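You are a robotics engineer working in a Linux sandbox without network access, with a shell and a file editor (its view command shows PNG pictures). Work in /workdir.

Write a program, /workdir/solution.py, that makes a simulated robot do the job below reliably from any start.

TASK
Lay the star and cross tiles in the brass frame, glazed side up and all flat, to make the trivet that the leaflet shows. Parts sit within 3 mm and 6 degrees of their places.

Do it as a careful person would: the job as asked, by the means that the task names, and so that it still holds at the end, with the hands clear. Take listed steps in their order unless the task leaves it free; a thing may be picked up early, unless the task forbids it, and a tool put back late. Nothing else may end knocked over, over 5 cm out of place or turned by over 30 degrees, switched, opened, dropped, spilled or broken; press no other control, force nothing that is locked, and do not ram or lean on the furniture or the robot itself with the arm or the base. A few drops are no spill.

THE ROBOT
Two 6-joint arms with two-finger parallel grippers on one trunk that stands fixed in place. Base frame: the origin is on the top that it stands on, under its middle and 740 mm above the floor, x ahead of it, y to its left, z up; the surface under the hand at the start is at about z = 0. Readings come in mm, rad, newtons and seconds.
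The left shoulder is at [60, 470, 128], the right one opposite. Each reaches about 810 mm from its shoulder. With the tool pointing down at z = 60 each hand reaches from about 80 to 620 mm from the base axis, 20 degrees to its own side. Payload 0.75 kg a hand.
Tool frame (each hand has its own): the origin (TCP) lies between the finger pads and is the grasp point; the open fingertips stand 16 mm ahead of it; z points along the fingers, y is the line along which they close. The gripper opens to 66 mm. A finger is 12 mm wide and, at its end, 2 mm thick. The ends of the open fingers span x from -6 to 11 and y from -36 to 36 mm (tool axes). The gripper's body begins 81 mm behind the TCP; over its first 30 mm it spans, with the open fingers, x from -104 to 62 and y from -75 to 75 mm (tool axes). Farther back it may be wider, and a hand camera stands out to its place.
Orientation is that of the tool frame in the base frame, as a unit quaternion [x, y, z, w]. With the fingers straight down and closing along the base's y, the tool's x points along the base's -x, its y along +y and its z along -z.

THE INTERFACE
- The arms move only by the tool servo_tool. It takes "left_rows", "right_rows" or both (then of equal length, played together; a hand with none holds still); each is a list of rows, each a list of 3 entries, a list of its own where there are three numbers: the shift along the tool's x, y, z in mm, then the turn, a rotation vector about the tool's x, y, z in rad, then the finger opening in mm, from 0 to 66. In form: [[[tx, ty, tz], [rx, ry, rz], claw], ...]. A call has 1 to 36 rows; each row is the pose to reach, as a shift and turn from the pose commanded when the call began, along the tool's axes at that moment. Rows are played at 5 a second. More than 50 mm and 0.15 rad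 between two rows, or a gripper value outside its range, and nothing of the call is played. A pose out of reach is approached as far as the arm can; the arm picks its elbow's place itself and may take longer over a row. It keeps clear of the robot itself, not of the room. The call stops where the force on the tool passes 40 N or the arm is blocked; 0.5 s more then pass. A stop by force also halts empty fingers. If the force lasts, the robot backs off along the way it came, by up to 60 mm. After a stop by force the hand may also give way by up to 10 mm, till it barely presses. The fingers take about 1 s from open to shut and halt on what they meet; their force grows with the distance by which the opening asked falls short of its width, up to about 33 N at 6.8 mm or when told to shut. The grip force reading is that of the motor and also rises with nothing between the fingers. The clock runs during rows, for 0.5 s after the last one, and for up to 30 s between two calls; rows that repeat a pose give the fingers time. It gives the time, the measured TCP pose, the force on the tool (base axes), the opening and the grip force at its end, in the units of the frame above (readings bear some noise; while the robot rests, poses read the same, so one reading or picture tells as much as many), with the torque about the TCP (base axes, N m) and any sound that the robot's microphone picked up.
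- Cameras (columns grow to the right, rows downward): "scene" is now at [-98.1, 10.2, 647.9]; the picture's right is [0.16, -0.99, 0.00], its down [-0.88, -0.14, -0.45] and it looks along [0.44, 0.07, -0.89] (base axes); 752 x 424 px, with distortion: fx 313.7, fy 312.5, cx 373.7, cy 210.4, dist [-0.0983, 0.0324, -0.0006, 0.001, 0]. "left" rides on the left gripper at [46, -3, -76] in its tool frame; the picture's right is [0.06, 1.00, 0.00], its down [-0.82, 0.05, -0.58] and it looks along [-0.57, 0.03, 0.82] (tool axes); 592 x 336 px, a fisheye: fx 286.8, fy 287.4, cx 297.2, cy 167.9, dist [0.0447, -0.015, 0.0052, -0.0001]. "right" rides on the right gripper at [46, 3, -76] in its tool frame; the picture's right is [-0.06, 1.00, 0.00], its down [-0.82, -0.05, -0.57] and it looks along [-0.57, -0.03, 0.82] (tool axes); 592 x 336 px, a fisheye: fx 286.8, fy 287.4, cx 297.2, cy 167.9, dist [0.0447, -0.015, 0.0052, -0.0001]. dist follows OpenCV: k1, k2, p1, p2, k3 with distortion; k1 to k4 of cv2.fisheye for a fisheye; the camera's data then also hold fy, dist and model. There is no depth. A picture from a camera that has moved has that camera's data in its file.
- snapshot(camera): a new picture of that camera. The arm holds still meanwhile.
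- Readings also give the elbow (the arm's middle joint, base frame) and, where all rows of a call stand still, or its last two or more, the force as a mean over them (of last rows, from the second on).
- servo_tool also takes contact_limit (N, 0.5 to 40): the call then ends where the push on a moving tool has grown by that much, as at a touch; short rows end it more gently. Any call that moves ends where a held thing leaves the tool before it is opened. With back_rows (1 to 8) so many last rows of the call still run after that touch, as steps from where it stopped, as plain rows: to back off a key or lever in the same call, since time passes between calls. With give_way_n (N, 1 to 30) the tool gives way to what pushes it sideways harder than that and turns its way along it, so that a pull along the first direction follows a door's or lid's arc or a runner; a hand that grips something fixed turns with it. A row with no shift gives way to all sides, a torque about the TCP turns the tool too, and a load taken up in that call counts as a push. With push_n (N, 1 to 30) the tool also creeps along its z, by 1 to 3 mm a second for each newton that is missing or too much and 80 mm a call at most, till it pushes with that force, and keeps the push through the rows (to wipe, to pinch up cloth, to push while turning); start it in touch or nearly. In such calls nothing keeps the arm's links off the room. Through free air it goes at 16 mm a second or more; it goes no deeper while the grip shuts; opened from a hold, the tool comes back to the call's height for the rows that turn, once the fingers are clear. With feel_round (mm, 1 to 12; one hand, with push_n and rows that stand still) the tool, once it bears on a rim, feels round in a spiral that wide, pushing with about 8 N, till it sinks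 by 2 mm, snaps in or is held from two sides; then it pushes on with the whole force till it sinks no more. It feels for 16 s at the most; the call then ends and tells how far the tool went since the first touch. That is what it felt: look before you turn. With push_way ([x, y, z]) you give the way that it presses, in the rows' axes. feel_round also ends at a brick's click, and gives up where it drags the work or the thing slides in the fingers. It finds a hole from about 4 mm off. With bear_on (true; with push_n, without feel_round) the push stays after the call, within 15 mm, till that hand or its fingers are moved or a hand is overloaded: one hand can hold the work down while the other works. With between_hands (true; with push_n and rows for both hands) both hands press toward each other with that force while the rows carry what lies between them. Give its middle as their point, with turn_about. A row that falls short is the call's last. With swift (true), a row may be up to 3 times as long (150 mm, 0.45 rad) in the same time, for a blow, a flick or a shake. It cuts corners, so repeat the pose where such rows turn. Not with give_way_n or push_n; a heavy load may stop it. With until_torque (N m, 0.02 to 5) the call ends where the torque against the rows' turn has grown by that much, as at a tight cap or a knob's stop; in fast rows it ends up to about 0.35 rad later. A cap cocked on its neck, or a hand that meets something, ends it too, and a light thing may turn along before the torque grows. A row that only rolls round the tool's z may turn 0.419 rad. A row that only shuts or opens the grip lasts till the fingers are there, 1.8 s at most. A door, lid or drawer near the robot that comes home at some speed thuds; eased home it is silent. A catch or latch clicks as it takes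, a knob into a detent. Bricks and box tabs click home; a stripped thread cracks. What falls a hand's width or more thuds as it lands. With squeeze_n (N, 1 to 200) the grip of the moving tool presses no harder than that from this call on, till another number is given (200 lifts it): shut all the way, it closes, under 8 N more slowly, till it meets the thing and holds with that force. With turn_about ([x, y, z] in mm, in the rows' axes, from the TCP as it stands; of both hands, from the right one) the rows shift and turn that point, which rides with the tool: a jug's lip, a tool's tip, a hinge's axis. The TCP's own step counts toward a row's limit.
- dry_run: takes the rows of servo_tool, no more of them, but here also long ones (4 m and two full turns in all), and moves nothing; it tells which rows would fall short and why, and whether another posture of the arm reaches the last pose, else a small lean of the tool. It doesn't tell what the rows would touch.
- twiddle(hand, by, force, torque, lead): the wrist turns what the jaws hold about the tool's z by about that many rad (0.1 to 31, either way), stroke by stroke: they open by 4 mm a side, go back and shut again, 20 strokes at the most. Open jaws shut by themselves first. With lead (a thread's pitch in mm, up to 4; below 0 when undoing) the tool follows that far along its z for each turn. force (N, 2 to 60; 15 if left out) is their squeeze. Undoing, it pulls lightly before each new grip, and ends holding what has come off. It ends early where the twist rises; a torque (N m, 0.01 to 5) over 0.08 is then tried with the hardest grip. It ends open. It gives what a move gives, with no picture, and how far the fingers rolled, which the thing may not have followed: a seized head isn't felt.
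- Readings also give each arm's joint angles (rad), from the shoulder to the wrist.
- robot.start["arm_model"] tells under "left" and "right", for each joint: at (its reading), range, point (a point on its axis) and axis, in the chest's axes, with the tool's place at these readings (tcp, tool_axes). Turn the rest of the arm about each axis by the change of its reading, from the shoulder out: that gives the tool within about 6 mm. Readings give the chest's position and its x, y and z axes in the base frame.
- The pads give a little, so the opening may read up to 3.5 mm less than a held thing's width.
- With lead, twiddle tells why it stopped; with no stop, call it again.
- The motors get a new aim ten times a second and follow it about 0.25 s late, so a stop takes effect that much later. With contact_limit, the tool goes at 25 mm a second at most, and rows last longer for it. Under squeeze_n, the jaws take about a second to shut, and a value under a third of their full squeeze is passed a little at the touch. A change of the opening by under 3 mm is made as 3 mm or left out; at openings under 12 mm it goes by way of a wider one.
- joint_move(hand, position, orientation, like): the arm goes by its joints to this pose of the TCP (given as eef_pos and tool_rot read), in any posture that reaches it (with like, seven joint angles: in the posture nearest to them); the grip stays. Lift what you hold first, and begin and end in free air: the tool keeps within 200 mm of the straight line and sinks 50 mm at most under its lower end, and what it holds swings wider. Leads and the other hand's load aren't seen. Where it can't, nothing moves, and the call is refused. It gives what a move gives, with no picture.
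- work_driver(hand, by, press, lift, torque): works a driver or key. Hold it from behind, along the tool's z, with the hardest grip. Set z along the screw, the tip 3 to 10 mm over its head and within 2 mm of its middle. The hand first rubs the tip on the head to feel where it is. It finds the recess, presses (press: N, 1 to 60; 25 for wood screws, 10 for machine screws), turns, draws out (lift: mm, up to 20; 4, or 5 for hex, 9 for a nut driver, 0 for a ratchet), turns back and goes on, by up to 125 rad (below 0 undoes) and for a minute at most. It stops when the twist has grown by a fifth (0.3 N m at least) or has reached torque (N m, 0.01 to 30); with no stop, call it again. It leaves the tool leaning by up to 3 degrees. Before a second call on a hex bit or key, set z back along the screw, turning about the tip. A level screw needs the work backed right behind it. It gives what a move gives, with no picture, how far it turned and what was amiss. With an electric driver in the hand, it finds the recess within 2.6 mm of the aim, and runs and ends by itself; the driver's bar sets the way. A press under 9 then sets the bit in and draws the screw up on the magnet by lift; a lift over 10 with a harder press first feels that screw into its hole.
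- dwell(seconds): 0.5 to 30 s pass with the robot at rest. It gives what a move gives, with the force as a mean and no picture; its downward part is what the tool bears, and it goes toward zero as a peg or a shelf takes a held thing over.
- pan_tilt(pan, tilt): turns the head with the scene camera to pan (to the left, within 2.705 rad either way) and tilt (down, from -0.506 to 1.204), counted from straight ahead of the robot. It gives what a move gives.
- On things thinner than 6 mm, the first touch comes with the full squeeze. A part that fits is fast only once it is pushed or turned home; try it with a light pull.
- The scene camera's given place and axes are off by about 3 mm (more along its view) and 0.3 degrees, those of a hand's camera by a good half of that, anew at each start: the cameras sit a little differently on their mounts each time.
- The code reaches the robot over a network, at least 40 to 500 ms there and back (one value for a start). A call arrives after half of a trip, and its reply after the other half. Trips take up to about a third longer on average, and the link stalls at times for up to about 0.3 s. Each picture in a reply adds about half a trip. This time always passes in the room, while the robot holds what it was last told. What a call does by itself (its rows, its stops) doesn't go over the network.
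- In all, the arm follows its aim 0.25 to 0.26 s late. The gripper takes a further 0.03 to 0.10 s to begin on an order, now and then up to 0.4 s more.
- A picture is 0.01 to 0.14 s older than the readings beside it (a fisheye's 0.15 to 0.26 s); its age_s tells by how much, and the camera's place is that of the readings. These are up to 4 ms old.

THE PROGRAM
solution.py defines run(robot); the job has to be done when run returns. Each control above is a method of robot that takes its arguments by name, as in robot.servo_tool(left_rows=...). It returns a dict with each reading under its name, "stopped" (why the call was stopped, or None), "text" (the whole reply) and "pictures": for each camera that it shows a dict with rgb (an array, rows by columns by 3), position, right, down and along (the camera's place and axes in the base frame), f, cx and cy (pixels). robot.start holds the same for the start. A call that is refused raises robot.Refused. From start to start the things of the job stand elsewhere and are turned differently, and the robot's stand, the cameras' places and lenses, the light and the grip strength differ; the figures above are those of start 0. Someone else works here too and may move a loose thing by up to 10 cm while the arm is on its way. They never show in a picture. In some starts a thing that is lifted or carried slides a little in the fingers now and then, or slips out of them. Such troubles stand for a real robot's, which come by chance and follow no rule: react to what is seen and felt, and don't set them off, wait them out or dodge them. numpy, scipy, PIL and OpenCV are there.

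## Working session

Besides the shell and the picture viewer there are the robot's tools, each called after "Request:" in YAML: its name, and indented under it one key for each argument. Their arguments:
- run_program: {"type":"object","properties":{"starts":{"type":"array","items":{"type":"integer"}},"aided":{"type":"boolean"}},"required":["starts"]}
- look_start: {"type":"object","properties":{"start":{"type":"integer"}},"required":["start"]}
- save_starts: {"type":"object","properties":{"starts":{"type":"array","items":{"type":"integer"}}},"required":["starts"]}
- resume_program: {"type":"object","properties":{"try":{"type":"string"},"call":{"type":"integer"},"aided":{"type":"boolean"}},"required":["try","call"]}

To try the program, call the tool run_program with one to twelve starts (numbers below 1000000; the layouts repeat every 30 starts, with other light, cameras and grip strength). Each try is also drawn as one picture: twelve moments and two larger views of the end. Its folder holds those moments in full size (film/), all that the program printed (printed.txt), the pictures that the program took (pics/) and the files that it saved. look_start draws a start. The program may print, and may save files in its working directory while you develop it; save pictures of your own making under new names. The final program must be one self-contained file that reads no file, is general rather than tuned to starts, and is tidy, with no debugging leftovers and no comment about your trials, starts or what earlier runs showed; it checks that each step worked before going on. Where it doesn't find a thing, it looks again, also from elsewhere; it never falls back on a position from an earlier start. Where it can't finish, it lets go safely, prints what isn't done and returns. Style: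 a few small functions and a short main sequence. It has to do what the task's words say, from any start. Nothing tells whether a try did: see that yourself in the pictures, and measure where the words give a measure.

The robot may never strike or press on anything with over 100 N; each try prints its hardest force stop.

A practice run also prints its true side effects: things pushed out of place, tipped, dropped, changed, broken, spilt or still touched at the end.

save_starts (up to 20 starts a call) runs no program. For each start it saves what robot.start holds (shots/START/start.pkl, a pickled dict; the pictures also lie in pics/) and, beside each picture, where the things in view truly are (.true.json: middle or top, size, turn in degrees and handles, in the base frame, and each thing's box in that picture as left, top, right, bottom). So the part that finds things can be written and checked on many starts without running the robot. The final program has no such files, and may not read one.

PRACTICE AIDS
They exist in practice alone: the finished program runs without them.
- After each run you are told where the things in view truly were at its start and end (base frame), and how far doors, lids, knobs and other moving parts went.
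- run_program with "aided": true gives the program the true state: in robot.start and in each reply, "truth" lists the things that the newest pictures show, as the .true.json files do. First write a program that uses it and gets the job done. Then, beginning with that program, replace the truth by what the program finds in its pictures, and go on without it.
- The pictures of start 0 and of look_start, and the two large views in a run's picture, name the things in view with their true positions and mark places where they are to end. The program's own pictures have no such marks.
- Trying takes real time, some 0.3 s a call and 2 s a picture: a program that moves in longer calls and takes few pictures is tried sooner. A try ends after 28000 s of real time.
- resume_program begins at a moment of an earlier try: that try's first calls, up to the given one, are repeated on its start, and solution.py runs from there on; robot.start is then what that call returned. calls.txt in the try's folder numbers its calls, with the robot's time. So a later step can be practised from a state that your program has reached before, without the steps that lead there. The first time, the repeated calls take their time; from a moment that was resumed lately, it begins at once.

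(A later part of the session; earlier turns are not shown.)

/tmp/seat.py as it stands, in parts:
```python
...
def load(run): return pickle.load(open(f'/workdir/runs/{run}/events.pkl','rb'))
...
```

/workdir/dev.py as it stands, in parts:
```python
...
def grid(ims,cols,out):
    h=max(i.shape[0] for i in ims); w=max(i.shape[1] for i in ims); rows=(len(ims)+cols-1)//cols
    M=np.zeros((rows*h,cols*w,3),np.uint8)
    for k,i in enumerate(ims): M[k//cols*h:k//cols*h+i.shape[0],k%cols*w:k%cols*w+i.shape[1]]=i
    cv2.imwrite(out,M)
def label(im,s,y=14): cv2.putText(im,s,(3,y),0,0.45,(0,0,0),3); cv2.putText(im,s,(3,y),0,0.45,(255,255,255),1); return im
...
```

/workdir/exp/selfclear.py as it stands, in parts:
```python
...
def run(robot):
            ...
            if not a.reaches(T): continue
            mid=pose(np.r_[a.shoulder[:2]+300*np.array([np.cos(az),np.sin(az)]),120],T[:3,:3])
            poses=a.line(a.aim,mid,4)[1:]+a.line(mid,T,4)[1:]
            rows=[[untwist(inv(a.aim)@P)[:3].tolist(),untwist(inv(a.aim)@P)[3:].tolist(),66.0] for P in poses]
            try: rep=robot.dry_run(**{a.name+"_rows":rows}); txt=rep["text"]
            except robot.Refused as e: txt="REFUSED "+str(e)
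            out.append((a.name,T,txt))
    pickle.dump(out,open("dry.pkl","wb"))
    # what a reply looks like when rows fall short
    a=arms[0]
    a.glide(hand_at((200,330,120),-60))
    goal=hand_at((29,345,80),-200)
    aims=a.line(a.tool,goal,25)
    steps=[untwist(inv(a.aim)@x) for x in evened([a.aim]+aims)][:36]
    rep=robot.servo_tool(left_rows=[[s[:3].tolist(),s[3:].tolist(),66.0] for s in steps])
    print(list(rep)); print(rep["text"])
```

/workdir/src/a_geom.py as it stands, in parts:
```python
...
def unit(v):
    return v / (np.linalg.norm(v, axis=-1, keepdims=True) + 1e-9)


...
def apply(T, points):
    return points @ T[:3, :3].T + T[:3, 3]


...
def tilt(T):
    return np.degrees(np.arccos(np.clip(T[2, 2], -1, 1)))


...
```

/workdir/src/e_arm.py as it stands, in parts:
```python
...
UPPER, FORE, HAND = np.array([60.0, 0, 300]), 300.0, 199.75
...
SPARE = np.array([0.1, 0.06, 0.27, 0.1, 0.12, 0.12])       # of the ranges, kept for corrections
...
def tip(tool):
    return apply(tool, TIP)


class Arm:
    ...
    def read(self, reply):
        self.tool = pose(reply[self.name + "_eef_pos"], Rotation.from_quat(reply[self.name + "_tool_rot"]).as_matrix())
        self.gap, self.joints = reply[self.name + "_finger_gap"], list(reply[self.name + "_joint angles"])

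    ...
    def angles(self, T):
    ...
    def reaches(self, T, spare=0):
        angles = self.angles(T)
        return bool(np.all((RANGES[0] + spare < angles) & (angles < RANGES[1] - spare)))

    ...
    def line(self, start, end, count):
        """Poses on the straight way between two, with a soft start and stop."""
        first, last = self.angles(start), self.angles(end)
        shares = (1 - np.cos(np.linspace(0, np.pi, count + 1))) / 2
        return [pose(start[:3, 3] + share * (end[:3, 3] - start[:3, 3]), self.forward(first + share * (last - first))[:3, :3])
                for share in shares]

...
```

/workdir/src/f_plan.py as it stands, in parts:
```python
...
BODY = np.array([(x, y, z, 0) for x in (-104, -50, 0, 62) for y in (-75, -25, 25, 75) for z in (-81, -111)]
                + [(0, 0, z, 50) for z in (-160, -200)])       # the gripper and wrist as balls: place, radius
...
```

```bash
cd /workdir; export OMP_NUM_THREADS=1 OPENBLAS_NUM_THREADS=1
python3 - <<'E'
exec(open('dev.py').read())
D=pickle.load(open('runs/013_start26/dry.pkl','rb'))
import collections,re
print(len(D),collections.Counter(re.sub(r'[\d.]+','N',t)[:150] for _,_,t in D).most_common(12))
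class A(Arm):
    def __init__(s,name): s.name=name; s.shoulder=np.array([60,470 if name=='left' else -470,127.9])
rows=[]
for n,T,t in D:
    a=A(n); bad='fall short' in t and 'would fall short' in t
    p=apply(T,BODY[:,:3]); 
    body=(np.maximum(np.linalg.norm((p-a.shoulder)[:,:2],axis=1)-45,p[:,2]-170)-BODY[:,3]).min()
    w=apply(T,-HAND*Z)
    rows.append((bad,np.linalg.norm((tip(T)-a.shoulder)[:2]),body,np.linalg.norm((w-a.shoulder)[:2]),tip(T)[2],np.linalg.norm(tip(T)[:2]),(np.linalg.norm(p[:,:2],axis=1)-45-BODY[:,3]).min(),a.angles(T)[2],a.angles(T)[5],a.reaches(T,SPARE)))
R=np.array(rows,float); B=R[:,0]>0
print(B.sum())
for r,(n,T,t) in zip(R,D):
    if r[0] and r[2]>0 and r[6]>0: print(n,r[1:].round(1).tolist(),t[28:130])
print('ok min body',np.sort(R[~B,2])[:20].round())
E
```

```text
821 [('every row is in reach', 443), ("right hand would fall short: row N, N (row N: the arm would meet the robot's body; short by N mm and N rad; no clear posture reaches the last pose fro", 78), ("left hand would fall short: row N, N (row N: the arm would meet the robot's body; short by N mm and N rad; no clear posture reaches the last pose from", 69), ("right hand would fall short: row N (row N: the arm would meet the robot's body; short by N mm and N rad; no clear posture reaches the last pose from h", 69), ("left hand would fall short: row N (row N: the arm would meet the robot's body; short by N mm and N rad; no clear posture reaches the last pose from he", 59), ('left hand would fall short: row N, N, N, N, N (row N: joint N at its end (N is at the shoulder); short by N mm and N rad; another posture of the arm r', 23), ('right hand would fall short: row N, N, N, N, N (row N: joint N at its end (N is at the shoulder); short by N mm and N rad; another posture of the arm ',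 18), ('left hand would fall short: row N, N, N, N, N, N (row N: joint N at its end (N is at the shoulder); short by N mm and N rad; another posture of the ar', 13), ('right hand would fall short: row N, N, N, N, N (row N: joint N at its end (N is at the shoulder); short by N mm and N rad; no clear posture reaches th', 12), ('right hand would fall short: row N, N, N, N, N, N (row N: joint N at its end (N is at the shoulder); short by N mm and N rad; another posture of the a', 10), ('left hand would fall short: row N, N, N, N, N (row N: joint N at its end (N is at the shoulder); short by N mm and N rad; no clear posture reaches the', 9), ('right hand would fall short: row N, N, N, N, N, N (row N: joint N at its end (N is at the shoulder); short by N mm and N rad; no clear posture reaches', 5)]
378
left [108.4, 7.0, 109.3, 80.0, 472.0, 363.8, 2.7, -1.3, 1.0] row 7, 8 (row 7: the arm would meet the robot's body; short by 10.0 mm and 0.0 rad; no clear posture r
left [165.6, 45.6, 165.6, 80.0, 310.1, 184.4, 2.5, 1.6, 1.0] row 4, 5, 6, 7, 8 (row 4: joint 6 at its end (1 is at the shoulder); short by 19.0 mm and 1.606 rad; a
left [211.3, 60.7, 182.5, 80.0, 308.3, 174.4, 2.5, 1.6, 1.0] row 4, 5, 6, 7, 8 (row 4: joint 6 at its end (1 is at the shoulder); short by 12.0 mm and 1.187 rad; a
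left [172.2, 44.2, 171.2, 12.0, 411.9, 237.4, 2.7, 1.9, 1.0] row 8 (row 8: the arm would meet the robot's body; short by 11.0 mm and 0.0 rad; no clear posture reac
left [159.1, 40.4, 175.2, 12.0, 354.2, 247.8, 2.7, -0.9, 1.0] row 8 (row 8: the arm would meet the robot's body; short by 16.0 mm and 0.0 rad; no clear posture reac
left [172.3, 53.3, 236.8, 80.0, 302.6, 182.7, 2.4, 2.5, 1.0] row 4, 5, 6, 7, 8 (row 4: joint 6 at its end (1 is at the shoulder); short by 14.0 mm and 1.134 rad; a
left [139.8, 1.5, 185.2, 12.0, 547.6, 428.7, 2.6, 2.6, 1.0] row 7, 8 (row 7: the arm would meet the robot's body; short by 7.0 mm and 0.0 rad; no clear posture re
left [192.7, 53.3, 233.8, 12.0, 320.2, 185.6, 2.5, 2.5, 1.0] row 4, 5, 6, 7, 8 (row 4: joint 6 at its end (1 is at the shoulder); short by 10.0 mm and 0.995 rad; a
left [98.8, 21.2, 164.5, 80.0, 404.8, 211.0, 2.6, 0.4, 1.0] row 8 (row 8: the arm would meet the robot's body; short by 26.0 mm and 0.0 rad; no clear posture reac
left [135.2, 15.6, 152.1, 12.0, 350.1, 208.1, 2.8, 2.3, 1.0] row 7, 8 (row 7: the arm would meet the robot's body; short by 7.0 mm and 0.0 rad; no clear posture re
left [183.3, 8.7, 180.4, 80.0, 373.0, 249.2, 2.5, 2.6, 1.0] row 4, 5, 6, 7, 8 (row 4: joint 6 at its end (1 is at the shoulder); short by 5.0 mm and 0.593 rad; an
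left [151.7, 31.7, 151.5, 12.0, 371.6, 240.8, 2.7, -1.6, 1.0] row 8 (row 8: the arm would meet the robot's body; short by 27.0 mm and 0.0 rad; no clear posture reac
left [227.8, 52.7, 224.9, 12.0, 389.8, 241.2, 2.5, 2.6, 1.0] row 4, 5, 6, 7, 8 (row 4: joint 6 at its end (1 is at the shoulder); short by 5.0 mm and 0.611 rad; an
left [135.2, 25.1, 202.9, 80.0, 468.6, 404.1, 2.5, 2.6, 1.0] row 8 (row 8: the arm would meet the robot's body; short by 14.0 mm and 0.0 rad; no clear posture reac
left [116.5, 37.9, 180.6, 80.0, 550.7, 418.3, 2.5, -2.8, 1.0] row 8 (row 8: the arm would meet the robot's body; short by 20.0 mm and 0.0 rad; no clear posture reac
left [137.8, 7.0, 136.0, 80.0, 354.1, 234.0, 2.6, 2.1, 1.0] row 4, 5, 6, 7, 8 (row 4: joint 6 at its end (1 is at the shoulder); short by 11.0 mm and 1.065 rad; n
left [92.6, 7.0, 96.0, 80.0, 452.5, 326.3, 2.7, 0.0, 1.0] row 8 (row 8: the arm would meet the robot's body; short by 28.0 mm and 0.0 rad; no clear posture reac
left [97.6, 7.0, 97.5, 80.0, 517.4, 343.0, 2.7, 1.6, 1.0] row 7, 8 (row 7: the arm would meet the robot's body; short by 24.0 mm and 0.0 rad; no clear posture r
left [166.0, 43.1, 204.4, 12.0, 308.5, 181.8, 2.6, 0.7, 1.0] row 8 (row 8: the arm would meet the robot's body; short by 4.0 mm and 0.0 rad; no clear posture reach
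left [182.2, 55.6, 195.1, 12.0, 577.9, 459.0, 2.7, 2.6, 1.0] row 8 (row 8: the arm would meet the robot's body; short by 21.0 mm and 0.0 rad; no clear posture reac
left [141.2, 47.7, 229.6, 80.0, 336.5, 215.0, 2.5, 2.7, 1.0] row 4, 5, 6, 7, 8 (row 4: joint 6 at its end (1 is at the shoulder); short by 11.0 mm and 0.977 rad; a
left [152.5, 13.1, 154.8, 12.0, 373.7, 243.7, 2.7, -0.8, 1.0] row 8 (row 8: the arm would meet the robot's body; short by 23.0 mm and 0.0 rad; no clear posture reac
left [151.4, 7.0, 148.6, 80.0, 407.2, 271.1, 2.6, 2.6, 1.0] row 4, 5, 6, 7, 8 (row 4: joint 6 at its end (1 is at the shoulder); short by 6.0 mm and 0.646 rad; an
left [222.4, 48.6, 219.9, 80.0, 307.9, 187.3, 2.4, 2.4, 1.0] row 4, 5, 6, 7, 8 (row 4: joint 6 at its end (1 is at the shoulder); short by 8.0 mm and 0.785 rad; an
left [153.2, 21.8, 191.4, 12.0, 348.2, 213.0, 2.6, 2.5, 1.0] row 4, 5, 6, 7, 8 (row 4: joint 6 at its end (1 is at the shoulder); short by 11.0 mm and 1.082 rad; n
left [154.2, 19.7, 152.7, 12.0, 514.5, 374.4, 2.7, -2.0, 1.0] row 8 (row 8: the arm would meet the robot's body; short by 20.0 mm and 0.0 rad; no clear posture reac
left [115.1, 7.0, 117.8, 80.0, 359.9, 188.5, 2.6, 0.6, 1.0] row 8 (row 8: the arm would meet the robot's body; short by 24.0 mm and 0.0 rad; no clear posture reac
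left [196.8, 32.4, 159.3, 80.0, 288.0, 164.9, 2.6, 1.7, 1.0] row 4, 5, 6, 7, 8 (row 4: joint 6 at its end (1 is at the shoulder); short by 12.0 mm and 1.03 rad; an
left [120.9, 0.9, 120.9, 12.0, 461.8, 310.0, 2.8, 1.6, 0.0] row 7, 8 (row 7: the arm would meet the robot's body; short by 28.0 mm and 0.0 rad; no clear posture r
left [118.5, 2.3, 122.9, 80.0, 368.1, 222.1, 2.7, 2.0, 1.0] row 8 (row 8: the arm would meet the robot's body; short by 20.0 mm and 0.0 rad; no clear posture reac
left [107.0, 7.0, 105.5, 80.0, 366.8, 228.3, 2.7, 2.0, 1.0] row 3, 4, 5, 6, 7, 8 (row 3: joint 6 at its end (1 is at the shoulder); short by 47.0 mm and 1.449 rad
left [165.9, 28.0, 167.6, 12.0, 309.3, 141.9, 2.7, -1.0, 1.0] row 8 (row 8: the arm would meet the robot's body; short by 13.0 mm and 0.0 rad; no clear posture reac
left [179.4, 52.7, 180.3, 12.0, 300.0, 180.2, 2.6, 1.3, 1.0] row 4, 5, 6, 7, 8 (row 4: joint 6 at its end (1 is at the shoulder); short by 23.0 mm and 1.902 rad; a
left [137.1, 10.8, 139.9, 12.0, 435.9, 265.5, 2.8, 0.6, 0.0] row 8 (row 8: the arm would meet the robot's body; short by 26.0 mm and 0.0 rad; no clear posture reac
left [126.4, 2.3, 120.0, 80.0, 544.9, 402.3, 2.7, 1.9, 1.0] row 8 (row 8: the arm would meet the robot's body; short by 25.0 mm and 0.0 rad; no clear posture reac
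left [157.5, 0.6, 95.6, 12.0, 325.5, 212.9, 2.9, 0.9, 0.0] row 8 (row 8: the arm would meet the robot's body; short by 17.0 mm and 0.0 rad; no clear posture reac
left [169.8, 24.2, 225.6, 12.0, 304.1, 137.7, 2.5, 2.7, 1.0] row 3, 4, 5, 6, 7, 8 (row 3: joint 6 at its end (1 is at the shoulder); short by 38.0 mm and 1.134 rad
left [98.5, 29.1, 174.3, 80.0, 404.5, 200.5, 2.6, 0.1, 1.0] row 8 (row 8: the arm would meet the robot's body; short by 12.0 mm and 0.0 rad; no clear posture reac
left [115.3, 7.0, 115.4, 80.0, 359.0, 239.6, 2.7, -1.5, 1.0] row 7, 8 (row 7: the arm would meet the robot's body; short by 7.0 mm and 0.0 rad; no clear posture re
left [173.9, 24.5, 146.9, 12.0, 300.2, 157.6, 2.8, 1.7, 0.0] row 8 (row 8: the arm would meet the robot's body; short by 17.0 mm and 0.0 rad; no clear posture reac
left [130.7, 7.0, 132.5, 80.0, 441.6, 267.7, 2.6, 1.0, 1.0] row 8 (row 8: the arm would meet the robot's body; short by 20.0 mm and 0.0 rad; no clear posture reac
left [138.0, 7.0, 136.4, 80.0, 361.4, 233.5, 2.6, 2.0, 1.0] row 4, 5, 6, 7, 8 (row 4: joint 6 at its end (1 is at the shoulder); short by 11.0 mm and 1.134 rad; n
left [161.8, 22.2, 141.9, 80.0, 347.5, 211.3, 2.6, 1.4, 1.0] row 4, 5, 6, 7, 8 (row 4: joint 6 at its end (1 is at the shoulder); short by 12.0 mm and 1.274 rad; a
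left [210.5, 34.5, 207.8, 80.0, 265.0, 125.9, 2.4, 2.5, 1.0] row 3, 4, 5, 6, 7, 8 (row 3: joint 6 at its end (1 is at the shoulder); short by 34.0 mm and 1.082 rad
left [151.4, 25.2, 172.3, 12.0, 567.7, 357.0, 2.7, -2.6, 1.0] row 7, 8 (row 7: the arm would meet the robot's body; short by 9.0 mm and 0.0 rad; no clear posture re
left [180.2, 49.6, 179.1, 12.0, 302.3, 182.2, 2.6, 1.9, 1.0] row 4, 5, 6, 7, 8 (row 4: joint 6 at its end (1 is at the shoulder); short by 14.0 mm and 1.274 rad; a
left [102.0, 21.2, 158.8, 80.0, 403.3, 280.2, 2.6, -0.5, 1.0] row 7, 8 (row 7: the arm would meet the robot's body; short by 11.0 mm and 0.0 rad; no clear posture r
left [177.7, 49.8, 171.3, 12.0, 441.7, 238.6, 2.7, 1.1, 1.0] row 8 (row 8: the arm would meet the robot's body; short by 10.0 mm and 0.0 rad; no clear posture reac
left [198.1, 58.9, 185.7, 12.0, 570.5, 449.6, 2.7, 2.5, 1.0] row 8 (row 8: the arm would meet the robot's body; short by 16.0 mm and 0.0 rad; no clear posture reac
left [100.8, 7.0, 98.5, 80.0, 374.2, 238.6, 2.7, 2.3, 1.0] row 3, 4, 5, 6, 7, 8 (row 3: joint 6 at its end (1 is at the shoulder); short by 43.0 mm and 1.257 rad
left [124.2, 7.0, 121.8, 80.0, 556.0, 403.4, 2.6, 2.3, 1.0] row 8 (row 8: the arm would meet the robot's body; short by 23.0 mm and 0.0 rad; no clear posture reac
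left [228.5, 62.5, 192.2, 80.0, 282.2, 160.1, 2.5, 1.7, 1.0] row 4, 5, 6, 7, 8 (row 4: joint 6 at its end (1 is at the shoulder); short by 11.0 mm and 1.117 rad; a
left [203.5, 29.6, 200.9, 80.0, 274.6, 149.0, 2.4, 2.4, 1.0] row 3, 4, 5, 6, 7, 8 (row 3: joint 6 at its end (1 is at the shoulder); short by 41.0 mm and 1.187 rad
left [158.6, 20.2, 160.4, 12.0, 355.5, 222.4, 2.7, -1.0, 1.0] row 8 (row 8: the arm would meet the robot's body; short by 18.0 mm and 0.0 rad; no clear posture reac
left [146.4, 18.0, 149.2, 12.0, 471.8, 318.0, 2.7, 0.6, 1.0] row 8 (row 8: the arm would meet the robot's body; short by 20.0 mm and 0.0 rad; no clear posture reac
left [135.6, 13.1, 216.5, 12.0, 342.2, 176.8, 2.6, -2.8, 1.0] row 8 (row 8: the arm would meet the robot's body; short by 30.0 mm and 0.017 rad; no clear posture re
left [174.6, 35.2, 176.5, 12.0, 575.6, 439.9, 2.7, 1.0, 1.0] row 8 (row 8: the arm would meet the robot's body; short by 4.0 mm and 0.0 rad; no clear posture reach
left [142.0, 7.0, 143.7, 80.0, 333.3, 164.5, 2.6, -1.0, 1.0] row 8 (row 8: the arm would meet the robot's body; short by 6.0 mm and 0.0 rad; no clear posture reach
left [155.6, 33.9, 154.9, 12.0, 578.3, 402.3, 2.7, 1.8, 1.0] row 7, 8 (row 7: the arm would meet the robot's body; short by 4.0 mm and 0.0 rad; no clear posture re
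left [123.1, 2.3, 125.9, 80.0, 436.3, 271.8, 2.7, -2.0, 1.0] row 7, 8 (row 7: the arm would meet the robot's body; short by 5.0 mm and 0.0 rad; no clear posture re
left [102.9, 29.9, 176.7, 80.0, 383.8, 204.2, 2.5, -0.2, 1.0] row 8 (row 8: the arm would meet the robot's body; short by 22.0 mm and 0.0 rad; no clear posture reac
left [172.5, 12.7, 112.6, 12.0, 438.1, 289.8, 2.9, -1.0, 0.0] row 8 (row 8: the arm would meet the robot's body; short by 13.0 mm and 0.0 rad; no clear posture reac
left [141.1, 21.1, 141.0, 12.0, 378.6, 202.8, 2.8, 1.6, 0.0] row 7, 8 (row 7: the arm would meet the robot's body; short by 8.0 mm and 0.0 rad; no clear posture re
left [217.3, 26.1, 130.0, 12.0, 256.6, 158.4, 2.9, 2.2, 0.0] row 8 (row 8: the arm would meet the robot's body; short by 4.0 mm and 0.0 rad; no clear posture reach
left [200.4, 33.8, 198.2, 12.0, 303.6, 183.7, 2.6, 2.3, 1.0] row 4, 5, 6, 7, 8 (row 4: joint 6 at its end (1 is at the shoulder); short by 10.0 mm and 0.89 rad; an
left [121.7, 22.0, 125.1, 12.0, 446.8, 324.0, 2.8, 0.0, 0.0] row 8 (row 8: the arm would meet the robot's body; short by 13.0 mm and 0.0 rad; no clear posture reac
left [130.0, 51.3, 232.2, 80.0, 343.8, 180.5, 2.4, -2.8, 1.0] row 8 (row 8: the arm would meet the robot's body; short by 17.0 mm and 0.0 rad; no clear posture reac
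left [111.8, 7.0, 114.3, 80.0, 422.0, 286.1, 2.7, -0.7, 1.0] row 7, 8 (row 7: the arm would meet the robot's body; short by 6.0 mm and 0.0 rad; no clear posture re
left [131.4, 8.4, 172.1, 12.0, 431.6, 334.8, 2.7, -0.6, 1.0] row 7, 8 (row 7: the arm would meet the robot's body; short by 14.0 mm and 0.0 rad; no clear posture r
left [100.4, 7.0, 103.3, 80.0, 394.2, 238.6, 2.7, 0.6, 1.0] row 8 (row 8: the arm would meet the robot's body; short by 24.0 mm and 0.0 rad; no clear posture reac
left [154.7, 23.5, 142.6, 12.0, 347.9, 258.3, 2.8, -1.2, 0.0] row 7, 8 (row 7: the arm would meet the robot's body; short by 11.0 mm and 0.0 rad; no clear posture r
left [118.8, 7.0, 118.1, 80.0, 355.8, 222.1, 2.6, 1.8, 1.0] row 4, 5, 6, 7, 8 (row 4: joint 6 at its end (1 is at the shoulder); short by 17.0 mm and 1.396 rad; n
left [129.9, 14.0, 130.7, 80.0, 486.9, 312.7, 2.6, 1.3, 1.0] row 8 (row 8: the arm would meet the robot's body; short by 18.0 mm and 0.0 rad; no clear posture reac
left [160.4, 30.8, 171.1, 12.0, 554.0, 435.6, 2.7, 2.6, 1.0] row 7, 8 (row 7: the arm would meet the robot's body; short by 13.0 mm and 0.0 rad; no clear posture r
left [131.3, 7.0, 129.3, 80.0, 518.0, 358.3, 2.6, 2.2, 1.0] row 8 (row 8: the arm would meet the robot's body; short by 15.0 mm and 0.0 rad; no clear posture reac
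left [206.6, 29.0, 163.0, 12.0, 267.2, 157.0, 2.7, 1.6, 1.0] row 3, 4, 5, 6, 7, 8 (row 3: joint 6 at its end (1 is at the shoulder); short by 43.0 mm and 1.309 rad
left [125.4, 3.2, 132.1, 80.0, 428.1, 361.5, 2.7, -1.1, 1.0] row 7, 8 (row 7: the arm would meet the robot's body; short by 4.0 mm and 0.0 rad; no clear posture re
left [139.0, 4.5, 137.5, 12.0, 532.7, 379.0, 2.8, 2.0, 0.0] row 7, 8 (row 7: the arm would meet the robot's body; short by 17.0 mm and 0.0 rad; no clear posture r
left [122.9, 2.3, 123.6, 80.0, 504.6, 360.6, 2.7, 2.0, 1.0] row 8 (row 8: the arm would meet the robot's body; short by 21.0 mm and 0.0 rad; no clear posture reac
left [120.5, 7.0, 119.4, 80.0, 354.1, 215.9, 2.6, -1.9, 1.0] row 8 (row 8: the arm would meet the robot's body; short by 27.0 mm and 0.0 rad; no clear posture reac
left [98.7, 39.2, 213.0, 80.0, 536.0, 470.0, 2.5, 2.9, 1.0] row 7, 8 (row 7: the arm would meet the robot's body; short by 16.0 mm and 0.0 rad; no clear posture r
< truncated lines 84-132 >
...2.5, 1.0]  row 3, 4, 5, 6, 7, 8 (row 3: joint 6 at its end (1 is at the shoulder); short by 31.0 mm and 1.065 ra
right [128.2, 12.4, 129.0, 80.0, 360.2, 187.1, 2.6, -1.3, 1.0]  row 8 (row 8: the arm would meet the robot's body; short by 11.0 mm and 0.0 rad; no clear posture rea
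right [147.2, 24.8, 178.8, 12.0, 347.4, 149.7, 2.7, -0.7, 1.0]  row 8 (row 8: the arm would meet the robot's body; short by 14.0 mm and 0.0 rad; no clear posture rea
right [135.1, 0.4, 178.7, 12.0, 347.1, 178.4, 2.7, 2.6, 1.0]  row 8 (row 8: the arm would meet the robot's body; short by 30.0 mm and 0.0 rad; no clear posture rea
right [119.1, 7.0, 118.1, 80.0, 516.8, 377.4, 2.6, 1.9, 1.0]  row 8 (row 8: the arm would meet the robot's body; short by 28.0 mm and 0.0 rad; no clear posture rea
right [101.6, 7.0, 100.2, 80.0, 379.8, 259.8, 2.7, -2.0, 1.0]  row 4, 5, 6, 7, 8 (row 4: joint 6 at its end (1 is at the shoulder); short by 12.0 mm and 1.204 rad; 
right [123.4, 7.1, 124.0, 80.0, 449.9, 295.9, 2.6, -1.4, 1.0]  row 7, 8 (row 7: the arm would meet the robot's body; short by 4.0 mm and 0.0 rad; no clear posture r
right [161.0, 38.4, 237.4, 12.0, 317.2, 197.2, 2.5, -2.7, 1.0]  row 4, 5, 6, 7, 8 (row 4: joint 6 at its end (1 is at the shoulder); short by 11.0 mm and 1.065 rad; 
right [117.4, 17.1, 180.5, 12.0, 380.6, 191.2, 2.7, -0.4, 1.0]  row 8 (row 8: the arm would meet the robot's body; short by 27.0 mm and 0.0 rad; no clear posture rea
right [199.5, 17.0, 153.0, 12.0, 390.5, 219.9, 2.8, -1.6, 1.0]  row 4, 5, 8 (row 4: joint 6 at its end (1 is at the shoulder); short by 8.0 mm and 0.942 rad; another
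right [154.6, 34.9, 154.7, 80.0, 320.3, 198.9, 2.6, -1.5, 1.0]  row 4, 5, 6, 7, 8 (row 4: joint 6 at its end (1 is at the shoulder); short by 20.0 mm and 1.641 rad; 
right [126.3, 25.7, 181.6, 80.0, 353.7, 188.2, 2.5, 2.7, 1.0]  row 8 (row 8: the arm would meet the robot's body; short by 12.0 mm and 0.0 rad; no clear posture rea
right [103.9, 53.0, 223.8, 80.0, 457.0, 271.0, 2.5, 2.9, 0.0]  row 7, 8 (row 7: the arm would meet the robot's body; short by 6.0 mm and 0.0 rad; no clear posture r
right [153.9, 28.2, 154.9, 12.0, 553.6, 388.4, 2.7, -1.3, 1.0]  row 7, 8 (row 7: the arm would meet the robot's body; short by 4.0 mm and 0.0 rad; no clear posture r
right [104.4, 7.0, 103.1, 80.0, 455.1, 332.6, 2.7, 2.0, 1.0]  row 7, 8 (row 7: the arm would meet the robot's body; short by 9.0 mm and 0.0 rad; no clear posture r
right [137.8, 9.4, 136.6, 80.0, 339.7, 199.6, 2.6, 1.9, 1.0]  row 8 (row 8: the arm would meet the robot's body; short by 8.0 mm and 0.0 rad; no clear posture reac
right [108.7, 10.4, 162.0, 80.0, 503.8, 278.2, 2.7, 2.6, 1.0]  row 7, 8 (row 7: the arm would meet the robot's body; short by 10.0 mm and 0.0 rad; no clear posture 
right [150.2, 19.6, 153.0, 12.0, 524.8, 400.1, 2.7, -0.6, 1.0]  row 8 (row 8: the arm would meet the robot's body; short by 13.0 mm and 0.0 rad; no clear posture rea
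right [94.5, 7.0, 94.9, 80.0, 523.8, 391.2, 2.7, 1.4, 1.0]  row 7, 8 (row 7: the arm would meet the robot's body; short by 27.0 mm and 0.0 rad; no clear posture 
right [187.0, 66.8, 186.5, 12.0, 288.4, 155.6, 2.6, -1.7, 1.0]  row 4, 5, 6, 7, 8 (row 4: joint 6 at its end (1 is at the shoulder); short by 18.0 mm and 1.449 rad; 
right [148.0, 21.6, 149.1, 12.0, 483.3, 307.8, 2.7, -1.2, 1.0]  row 7, 8 (row 7: the arm would meet the robot's body; short by 4.0 mm and 0.0 rad; no clear posture r
right [124.7, 3.2, 131.7, 12.0, 352.3, 212.0, 2.8, 2.2, 0.0]  row 7, 8 (row 7: the arm would meet the robot's body; short by 27.0 mm and 0.0 rad; no clear posture 
right [151.5, 29.4, 235.0, 12.0, 329.6, 209.6, 2.5, -2.8, 1.0]  row 4, 5, 6, 7, 8 (row 4: joint 6 at its end (1 is at the shoulder); short by 10.0 mm and 1.012 rad; 
right [151.6, 26.1, 145.3, 80.0, 566.6, 401.2, 2.6, 1.9, 1.0]  row 8 (row 8: the arm would meet the robot's body; short by 6.0 mm and 0.0 rad; no clear posture reac
right [131.7, 39.5, 199.1, 80.0, 382.5, 263.0, 2.5, 0.4, 1.0]  row 8 (row 8: the arm would meet the robot's body; short by 7.0 mm and 0.0 rad; no clear posture reac
right [147.4, 8.9, 149.2, 12.0, 500.5, 386.2, 2.7, 1.0, 1.0]  row 8 (row 8: the arm would meet the robot's body; short by 24.0 mm and 0.0 rad; no clear posture rea
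right [115.9, 39.4, 187.7, 80.0, 361.4, 164.6, 2.5, 0.3, 1.0]  row 8 (row 8: the arm would meet the robot's body; short by 6.0 mm and 0.0 rad; no clear posture reac
right [168.7, 3.5, 98.6, 12.0, 566.8, 404.8, 2.9, -0.2, 0.0]  row 8 (row 8: the arm would meet the robot's body; short by 19.0 mm and 0.0 rad; no clear posture rea
right [168.3, 10.3, 107.9, 12.0, 422.0, 284.6, 2.9, 1.0, 0.0]  row 8 (row 8: the arm would meet the robot's body; short by 15.0 mm and 0.0 rad; no clear posture rea
right [135.0, 15.5, 134.6, 80.0, 339.2, 219.5, 2.6, 1.7, 1.0]  row 8 (row 8: the arm would meet the robot's body; short by 16.0 mm and 0.0 rad; no clear posture rea
right [138.3, 33.8, 191.8, 80.0, 422.4, 256.3, 2.5, 2.6, 1.0]  row 8 (row 8: the arm would meet the robot's body; short by 7.0 mm and 0.0 rad; no clear posture reac
right [174.2, 70.2, 288.2, 12.0, 324.3, 201.1, 2.3, -2.9, 1.0]  row 4, 5, 6, 7, 8 (row 4: joint 6 at its end (1 is at the shoulder); short by 8.0 mm and 0.646 rad; a
right [105.4, 7.0, 104.6, 80.0, 370.7, 232.8, 2.7, -1.8, 1.0]  row 3, 4, 5, 6, 7, 8 (row 3: joint 6 at its end (1 is at the shoulder); short by 56.0 mm and 1.658 ra
right [145.0, 10.9, 146.5, 80.0, 430.6, 296.4, 2.6, 1.1, 1.0]  row 8 (row 8: the arm would meet the robot's body; short by 7.0 mm and 0.0 rad; no clear posture reac
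right [126.2, 6.2, 125.9, 12.0, 530.7, 393.9, 2.8, 1.6, 0.0]  row 7, 8 (row 7: the arm would meet the robot's body; short by 26.0 mm and 0.0 rad; no clear posture 
right [133.8, 11.5, 218.5, 12.0, 354.0, 165.9, 2.6, 2.8, 1.0]  row 8 (row 8: the arm would meet the robot's body; short by 24.0 mm and 0.0 rad; no clear posture rea
right [146.0, 24.6, 171.0, 80.0, 329.8, 209.3, 2.6, 2.2, 1.0]  row 8 (row 8: the arm would meet the robot's body; short by 6.0 mm and 0.0 rad; no clear posture reac
right [128.9, 7.2, 171.5, 12.0, 468.4, 390.1, 2.7, -2.7, 1.0]  row 7, 8 (row 7: the arm would meet the robot's body; short by 20.0 mm and 0.0 rad; no clear posture 
right [155.3, 38.1, 155.9, 12.0, 397.3, 266.8, 2.7, 1.4, 1.0]  row 8 (row 8: the arm would meet the robot's body; short by 24.0 mm and 0.0 rad; no clear posture rea
right [169.7, 51.2, 170.1, 12.0, 304.1, 182.9, 2.7, -1.4, 1.0]  row 4, 5, 6, 7, 8 (row 4: joint 6 at its end (1 is at the shoulder); short by 20.0 mm and 1.728 rad; 
right [133.1, 16.9, 133.7, 80.0, 547.9, 377.5, 2.6, -1.4, 1.0]  row 8 (row 8: the arm would meet the robot's body; short by 22.0 mm and 0.0 rad; no clear posture rea
right [100.0, 7.0, 103.4, 80.0, 514.6, 374.4, 2.7, 0.1, 1.0]  row 8 (row 8: the arm would meet the robot's body; short by 26.0 mm and 0.0 rad; no clear posture rea
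right [154.0, 29.5, 156.9, 12.0, 394.9, 270.5, 2.7, 0.5, 1.0]  row 8 (row 8: the arm would meet the robot's body; short by 9.0 mm and 0.0 rad; no clear posture reac
right [184.1, 61.8, 209.2, 12.0, 302.8, 169.0, 2.6, 2.6, 1.0]  row 8 (row 8: the arm would meet the robot's body; short by 6.0 mm and 0.0 rad; no clear posture reac
right [185.1, 39.8, 234.7, 12.0, 303.2, 180.0, 2.5, -2.6, 1.0]  row 4, 5, 6, 7, 8 (row 4: joint 6 at its end (1 is at the shoulder); short by 9.0 mm and 0.855 rad; a
right [109.8, 7.0, 108.4, 80.0, 413.5, 309.3, 2.7, 2.0, 1.0]  row 7, 8 (row 7: the arm would meet the robot's body; short by 9.0 mm and 0.0 rad; no clear posture r
right [193.8, 17.9, 191.0, 12.0, 281.9, 142.9, 2.6, -2.5, 1.0]  row 3, 4, 5, 6, 7, 8 (row 3: joint 6 at its end (1 is at the shoulder); short by 34.0 mm and 1.047 ra
right [122.0, 12.5, 230.5, 12.0, 372.8, 252.4, 2.5, -2.9, 0.0]  row 4, 5, 6, 7, 8 (row 4: joint 6 at its end (1 is at the shoulder); short by 8.0 mm and 0.768 rad; n
right [171.1, 44.4, 165.4, 12.0, 387.1, 218.3, 2.7, 2.0, 1.0]  row 8 (row 8: the arm would meet the robot's body; short by 10.0 mm and 0.0 rad; no clear posture rea
right [168.4, 34.3, 167.0, 12.0, 341.2, 222.2, 2.7, 2.0, 1.0]  row 8 (row 8: the arm would meet the robot's body; short by 6.0 mm and 0.0 rad; no clear posture reac
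right [118.7, 19.4, 160.3, 80.0, 402.5, 237.5, 2.6, 2.5, 1.0]  row 8 (row 8: the arm would meet the robot's body; short by 26.0 mm and 0.0 rad; no clear posture rea
right [223.6, 48.7, 220.7, 80.0, 279.2, 145.7, 2.4, -2.6, 1.0]  row 3, 4, 5, 6, 7, 8 (row 3: joint 6 at its end (1 is at the shoulder); short by 28.0 mm and 0.977 ra
right [123.2, 36.9, 184.7, 80.0, 364.7, 221.9, 2.5, -2.8, 1.0]  row 3, 4, 5, 6, 7, 8 (row 3: joint 6 at its end (1 is at the shoulder); short by 28.0 mm and 1.03 rad
right [135.2, 15.4, 183.1, 12.0, 496.8, 270.0, 2.7, 2.7, 1.0]  row 7, 8 (row 7: the arm would meet the robot's body; short by 17.0 mm and 0.0 rad; no clear posture 
right [122.1, 1.8, 149.4, 12.0, 439.2, 361.2, 2.8, 0.7, 0.0]  row 7, 8 (row 7: the arm would meet the robot's body; short by 26.0 mm and 0.0 rad; no clear posture 
right [154.8, 36.7, 165.8, 12.0, 321.9, 199.1, 2.7, 0.9, 1.0]  row 8 (row 8: the arm would meet the robot's body; short by 23.0 mm and 0.0 rad; no clear posture rea
right [116.4, 7.0, 116.4, 80.0, 460.7, 308.7, 2.7, -1.6, 1.0]  row 7, 8 (row 7: the arm would meet the robot's body; short by 8.0 mm and 0.0 rad; no clear posture r
right [139.4, 2.4, 137.5, 12.0, 515.9, 357.9, 2.8, -2.1, 0.0]  row 7, 8 (row 7: the arm would meet the robot's body; short by 11.0 mm and 0.0 rad; no clear posture 
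right [103.7, 53.3, 230.8, 80.0, 527.9, 440.5, 2.5, -3.0, 0.0]  row 7, 8 (row 7: the arm would meet the robot's body; short by 4.0 mm and 0.0 rad; no clear posture r
right [91.5, 18.3, 165.2, 12.0, 526.0, 402.9, 2.7, -0.2, 1.0]  row 7, 8 (row 7: the arm would meet the robot's body; short by 5.0 mm and 0.0 rad; no clear posture r
right [146.2, 7.0, 143.6, 80.0, 327.9, 188.9, 2.6, -2.4, 1.0]  row 3, 4, 5, 6, 7, 8 (row 3: joint 6 at its end (1 is at the shoulder); short by 37.0 mm and 1.134 ra
right [169.3, 48.7, 175.6, 12.0, 573.5, 404.7, 2.7, 2.1, 1.0]  row 8 (row 8: the arm would meet the robot's body; short by 9.0 mm and 0.0 rad; no clear posture reac
right [126.2, 2.3, 115.3, 80.0, 489.4, 344.6, 2.7, -1.8, 1.0]  row 8 (row 8: the arm would meet the robot's body; short by 22.0 mm and 0.0 rad; no clear posture rea
right [129.4, 42.1, 198.5, 80.0, 419.1, 295.9, 2.5, 0.3, 1.0]  row 8 (row 8: the arm would meet the robot's body; short by 9.0 mm and 0.0 rad; no clear posture reac
right [133.6, 12.4, 159.4, 12.0, 474.4, 312.0, 2.7, 2.4, 1.0]  row 7, 8 (row 7: the arm would meet the robot's body; short by 14.0 mm and 0.0 rad; no clear posture 
right [153.3, 26.5, 156.2, 12.0, 567.6, 438.8, 2.7, -0.5, 1.0]  row 8 (row 8: the arm would meet the robot's body; short by 3.0 mm and 0.0 rad; no clear posture reac
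right [219.2, 43.3, 216.5, 80.0, 304.3, 184.8, 2.4, -2.5, 1.0]  row 3, 4, 5, 6, 7, 8 (row 3: joint 6 at its end (1 is at the shoulder); short by 27.0 mm and 1.047 ra
right [187.7, 22.8, 185.5, 12.0, 289.7, 152.2, 2.6, -2.3, 1.0]  row 3, 4, 5, 6, 7, 8 (row 3: joint 6 at its end (1 is at the shoulder); short by 38.0 mm and 1.239 ra
right [151.3, 25.1, 154.2, 12.0, 417.4, 244.8, 2.7, -0.5, 1.0]  row 8 (row 8: the arm would meet the robot's body; short by 7.0 mm and 0.0 rad; no clear posture reac
right [100.5, 21.2, 141.9, 80.0, 414.9, 302.7, 2.6, 0.7, 1.0]  row 7, 8 (row 7: the arm would meet the robot's body; short by 19.0 mm and 0.0 rad; no clear posture 
right [162.6, 7.0, 159.8, 80.0, 424.2, 272.6, 2.6, -2.6, 1.0]  row 4, 5, 6, 7, 8 (row 4: joint 6 at its end (1 is at the shoulder); short by 5.0 mm and 0.646 rad; a
right [131.2, 12.8, 130.6, 80.0, 342.6, 216.3, 2.6, 1.7, 1.0]  row 8 (row 8: the arm would meet the robot's body; short by 18.0 mm and 0.0 rad; no clear posture rea
right [131.0, 18.6, 179.2, 80.0, 343.1, 220.9, 2.6, -2.5, 1.0]  row 8 (row 8: the arm would meet the robot's body; short by 20.0 mm and 0.0 rad; no clear posture rea
right [202.9, 22.3, 139.2, 12.0, 313.4, 247.3, 2.8, -2.3, 0.0]  row 8 (row 8: the arm would meet the robot's body; short by 6.0 mm and 0.0 rad; no clear posture reac
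right [135.1, 22.2, 198.3, 80.0, 418.8, 191.8, 2.6, 2.6, 1.0]  row 8 (row 8: the arm would meet the robot's body; short by 18.0 mm and 0.0 rad; no clear posture rea
right [92.0, 28.5, 169.0, 12.0, 503.7, 381.9, 2.7, 0.0, 1.0]  row 8 (row 8: the arm would meet the robot's body; short by 28.0 mm and 0.0 rad; no clear posture rea
right [161.9, 21.9, 160.1, 12.0, 342.3, 215.9, 2.7, -2.1, 1.0]  row 4, 5, 6, 7, 8 (row 4: joint 6 at its end (1 is at the shoulder); short by 11.0 mm and 1.065 rad; 
right [132.5, 25.7, 184.4, 80.0, 541.4, 404.4, 2.5, 2.6, 1.0]  row 8 (row 8: the arm would meet the robot's body; short by 11.0 mm and 0.0 rad; no clear posture rea
right [99.6, 21.2, 164.8, 80.0, 464.5, 272.7, 2.6, -0.4, 1.0]  row 7, 8 (row 7: the arm would meet the robot's body; short by 9.0 mm and 0.0 rad; no clear posture r
right [183.0, 41.9, 162.1, 80.0, 317.3, 191.8, 2.6, -1.5, 1.0]  row 4, 5, 6, 7, 8 (row 4: joint 6 at its end (1 is at the shoulder); short by 13.0 mm and 1.292 rad; 
right [128.1, 20.7, 131.4, 12.0, 348.9, 197.7, 2.8, 0.3, 0.0]  row 8 (row 8: the arm would meet the robot's body; short by 12.0 mm and 0.0 rad; no clear posture rea
right [122.4, 7.0, 120.9, 80.0, 478.3, 311.9, 2.6, -2.0, 1.0]  row 8 (row 8: the arm would meet the robot's body; short by 22.0 mm and 0.0 rad; no clear posture rea
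right [127.2, 12.3, 142.5, 80.0, 349.2, 225.6, 2.6, -1.0, 1.0]  row 4, 5, 6, 7, 8 (row 4: joint 6 at its end (1 is at the shoulder); short by 18.0 mm and 1.693 rad; 
right [195.6, 75.6, 195.5, 80.0, 280.7, 154.1, 2.5, -1.6, 1.0]  row 4, 5, 6, 7, 8 (row 4: joint 6 at its end (1 is at the shoulder); short by 19.0 mm and 1.606 rad; 
right [311.9, 190.1, 328.2, 12.0, 165.9, 44.4, 2.1, -2.2, 1.0]  row 4, 5, 6, 7, 8 (row 4: joint 6 at its end (1 is at the shoulder); short by 15.0 mm and 1.326 rad; 
right [367.0, 208.0, 365.2, 80.0, 231.5, 58.7, 1.9, -2.1, 1.0]  row 4, 5, 6, 7, 8 (row 4: joint 6 at its end (1 is at the shoulder); short by 11.0 mm and 1.082 rad; 
right [493.6, 336.0, 491.9, 80.0, 175.2, 20.0, 1.3, -2.1, 1.0]  row 4, 5, 6, 7, 8 (row 4: joint 6 at its end (1 is at the shoulder); short by 11.0 mm and 1.117 rad; 
right [345.0, 139.0, 283.9, 80.0, 170.3, 48.9, 2.2, -2.2, 1.0]  row 3, 4, 5, 6, 7, 8 (row 3: joint 6 at its end (1 is at the shoulder); short by 32.0 mm and 1.082 ra
right [386.9, 219.4, 384.9, 12.0, 195.6, 35.4, 1.9, -2.2, 1.0]  row 4, 5, 6, 7, 8 (row 4: joint 6 at its end (1 is at the shoulder); short by 10.0 mm and 0.96 rad; a
right [342.3, 167.3, 339.7, 12.0, 229.1, 97.5, 2.1, -2.4, 1.0]  row 4, 5, 6, 7, 8 (row 4: joint 6 at its end (1 is at the shoulder); short by 9.0 mm and 0.768 rad; a
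ok min body [-32. -19.  -3.  -3.  -3.  -3.  -1.   1.   1.   2.   2.   4.   7.   7.   7.   7.   7.   7.   8.   8.]
```

```bash
cd /workdir; export OMP_NUM_THREADS=1 OPENBLAS_NUM_THREADS=1; python3 - <<'E'
exec(open('dev.py').read())
D=[d for d in pickle.load(open('runs/013_start26/dry.pkl','rb')) if 'at its end' not in d[2]]
bad=np.array(['fall short' in t for _,_,t in D]); 
sh=np.array([[60,470 if n=='left' else -470,0] for n,_,_ in D]); T=np.array([d[1] for d in D])
rt=np.linalg.norm((np.array([tip(t) for t in T])-sh)[:,:2],axis=1)
print('bad near the pole:',[(tip(t).round().tolist()) for t,b,r in zip(T,bad,rt) if b and r>240][:12])
near=rt<240
from scipy.optimize import differential_evolution
def f(p,TT=T[near],S=sh[near]):
    out=[]
    for q,r in ((np.array([0,0,p[0]]),p[1]),(np.array([p[2],0,p[3]]),p[4])):
        P=TT[:,:3,:3]@q+TT[:,:3,3]-S
        out.append(np.hypot(np.linalg.norm(P[:,:2]-(p[6],0),axis=1),np.maximum(0,P[:,2]-p[5]))-r)
    return np.min(out,0)
def loss(p): m=f(p); return np.logaddexp(0,np.where(bad[near],m,-m)/4).sum()
r=differential_evolution(loss,[(-100,20),(80,220),(-80,80),(-200,-40),(80,220),(0,250),(-60,40)],seed=1,maxiter=150,tol=1e-4)
m=f(r.x); print(r.x,r.fun,'errors',((m<0)!=bad[near]).sum(),near.sum(),'worst bad margin',np.sort(m[bad[near]])[-6:],'ok',np.sort(m[~bad[near]])[:6])
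for z in (16,-30,-60,-90,-120):
    d=np.linalg.norm((T[near][:,:3,:3]@np.array([0,0,z])+T[near][:,:3,3]-sh[near])[:,:2],axis=1); print(z,'bad max',np.sort(d[bad[near]])[-8:].round(),'ok pct',np.percentile(d[~bad[near]],[1,10,25]).round())
E
```

```text
bad near the pole: [[41.0, -14.0, 80.0], [46.0, -32.0, 12.0], [59.0, -70.0, 80.0], [117.0, -15.0, 12.0], [33.0, 11.0, 80.0], [55.0, 6.0, 80.0], [46.0, -57.0, 12.0], [73.0, 11.0, 12.0], [99.0, -47.0, 12.0], [78.0, -12.0, 80.0], [57.0, -19.0, 80.0], [41.0, 92.0, 12.0]]
[  8.94 151.8  -13.64 -86.93 194.75  25.61  -4.76] 83.86613061289195 errors 37 587 worst bad margin [ 6.16  6.18  7.5  10.83 14.33 16.34] ok [-17.18 -15.37 -10.81  -9.24  -9.13  -7.58]
16 bad max [177. 183. 185. 190. 196. 199. 205. 219.] ok pct [134. 149. 172.]
-30 bad max [174. 176. 176. 177. 181. 184. 188. 196.] ok pct [126. 152. 173.]
-60 bad max [172. 175. 176. 177. 178. 181. 182. 183.] ok pct [126. 151. 172.]
-90 bad max [173. 176. 176. 180. 180. 183. 183. 184.] ok pct [114. 149. 172.]
-120 bad max [179. 179. 181. 184. 188. 189. 189. 200.] ok pct [ 95. 147. 172.]
```

```bash
cd /workdir; export OMP_NUM_THREADS=1 OPENBLAS_NUM_THREADS=1; python3 - <<'E'
exec(open('dev.py').read())
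D=[d for d in pickle.load(open('runs/013_start26/dry.pkl','rb')) if 'at its end' not in d[2]]
class A(Arm):
    def __init__(s,name): s.name=name; s.shoulder=np.array([60,470 if name=='left' else -470,127.9])
ims=[]
for z in (12,80):
  for mode in ('yaw','az','lean'):
    im=np.full((360,450,3),255,np.uint8)
    for r in range(100,240,20): cv2.line(im,((r-85)*3,0),((r-85)*3,360),(220,220,220)); cv2.putText(im,str(r),((r-85)*3-12,355),0,.35,(0,0,0))
    for n,T,t in D:
        a=A(n); s=1 if n=='left' else -1; p=tip(T)-a.shoulder; r=np.linalg.norm(p[:2])
        if r>235 or abs(tip(T)[2]-z)>1: continue
        lean=180-tilt(T); out=unit(p*(1,1,0))
        if mode!='lean' and lean>1: continue
        y={'yaw':180+s*np.degrees(a.angles(T)[5]),'az':260+2*s*np.degrees(np.arctan2(p[1],p[0])),'lean':180-4*np.degrees(np.arcsin(-T[:3,2]@out))}[mode]
        cv2.circle(im,(int((r-85)*3),int(y)),3,(0,0,255) if 'fall short' in t else (0,160,0),-1)
    ims.append(label(im,'z%d %s'%(z,mode)))
grid(ims,3,'v/self.png')
E
```

```text
(no output)
```

View /workdir/v/self.png

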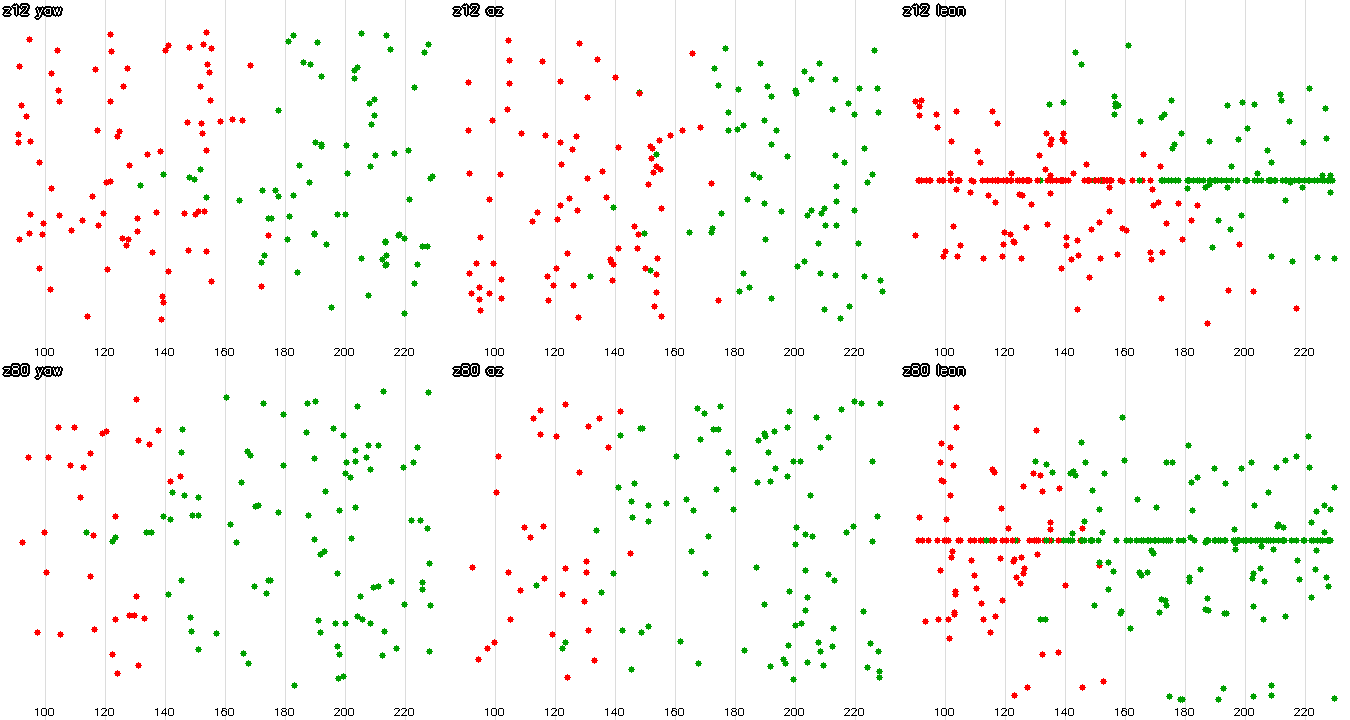

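```bash
cd /workdir; export OMP_NUM_THREADS=1 OPENBLAS_NUM_THREADS=1; python3 - <<'E'
exec(open('dev.py').read())
D=[d for d in pickle.load(open('runs/013_start26/dry.pkl','rb')) if 'at its end' not in d[2]]
bad=np.array(['fall short' in t for _,_,t in D]); 
sh=np.array([[60,470 if n=='left' else -470,0] for n,_,_ in D]); T=np.array([d[1] for d in D])
rt=np.linalg.norm((np.array([tip(t) for t in T])-sh)[:,:2],axis=1)
near=rt<240
from scipy.optimize import differential_evolution
TT=T[near];S=sh[near]
def f(p):
    out=[]
    for q,r in (((p[0],p[1],p[2]),p[3]),((p[0],-p[1],p[2]),p[3]),((p[4],0,p[5]),p[6]),((0,0,0),p[7])):
        P=TT[:,:3,:3]@np.array(q)+TT[:,:3,3]-S
        out.append(np.hypot(np.linalg.norm(P[:,:2]-(p[9],0),axis=1),np.maximum(0,P[:,2]-p[8]))-r)
    return np.min(out,0)
def loss(p): m=f(p); return np.logaddexp(0,np.where(bad[near],m,-m)/2).sum()
for seed in range(3):
    r=differential_evolution(loss,[(-60,60),(20,120),(-150,-40),(40,160),(-120,40),(-200,-40),(40,160),(40,160),(0,250),(-20,20)],seed=seed,maxiter=400,tol=1e-4)
    m=f(r.x); print(r.x,round(r.fun,1),'errors',((m<0)!=bad[near]).sum(),near.sum(),'worst bad margin',np.sort(m[bad[near]])[-6:],'ok',np.sort(m[~bad[near]])[:6])
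E
```

```text
[   3.56   39.62  -50.58  145.67   39.92 -180.61  159.98  143.35   45.     -2.3 ] 64.8 errors 22 587 worst bad margin [3.5  3.57 3.59 5.06 5.99 7.23] ok [-13.47  -8.37  -6.86  -6.54  -5.9   -5.49]
[   3.53   39.69  -50.82  145.58   39.98 -181.2   159.96  143.22   45.25   -2.25] 64.8 errors 22 587 worst bad margin [3.52 3.59 3.66 5.09 6.02 7.25] ok [-13.47  -8.44  -6.83  -6.56  -5.81  -5.49]
[   3.6    39.7   -50.5   145.47   39.71 -180.5   159.99  143.22   45.13   -2.18] 64.8 errors 22 587 worst bad margin [3.49 3.57 3.6  5.09 5.91 7.23] ok [-13.49  -8.43  -6.78  -6.58  -5.88  -5.51]
```

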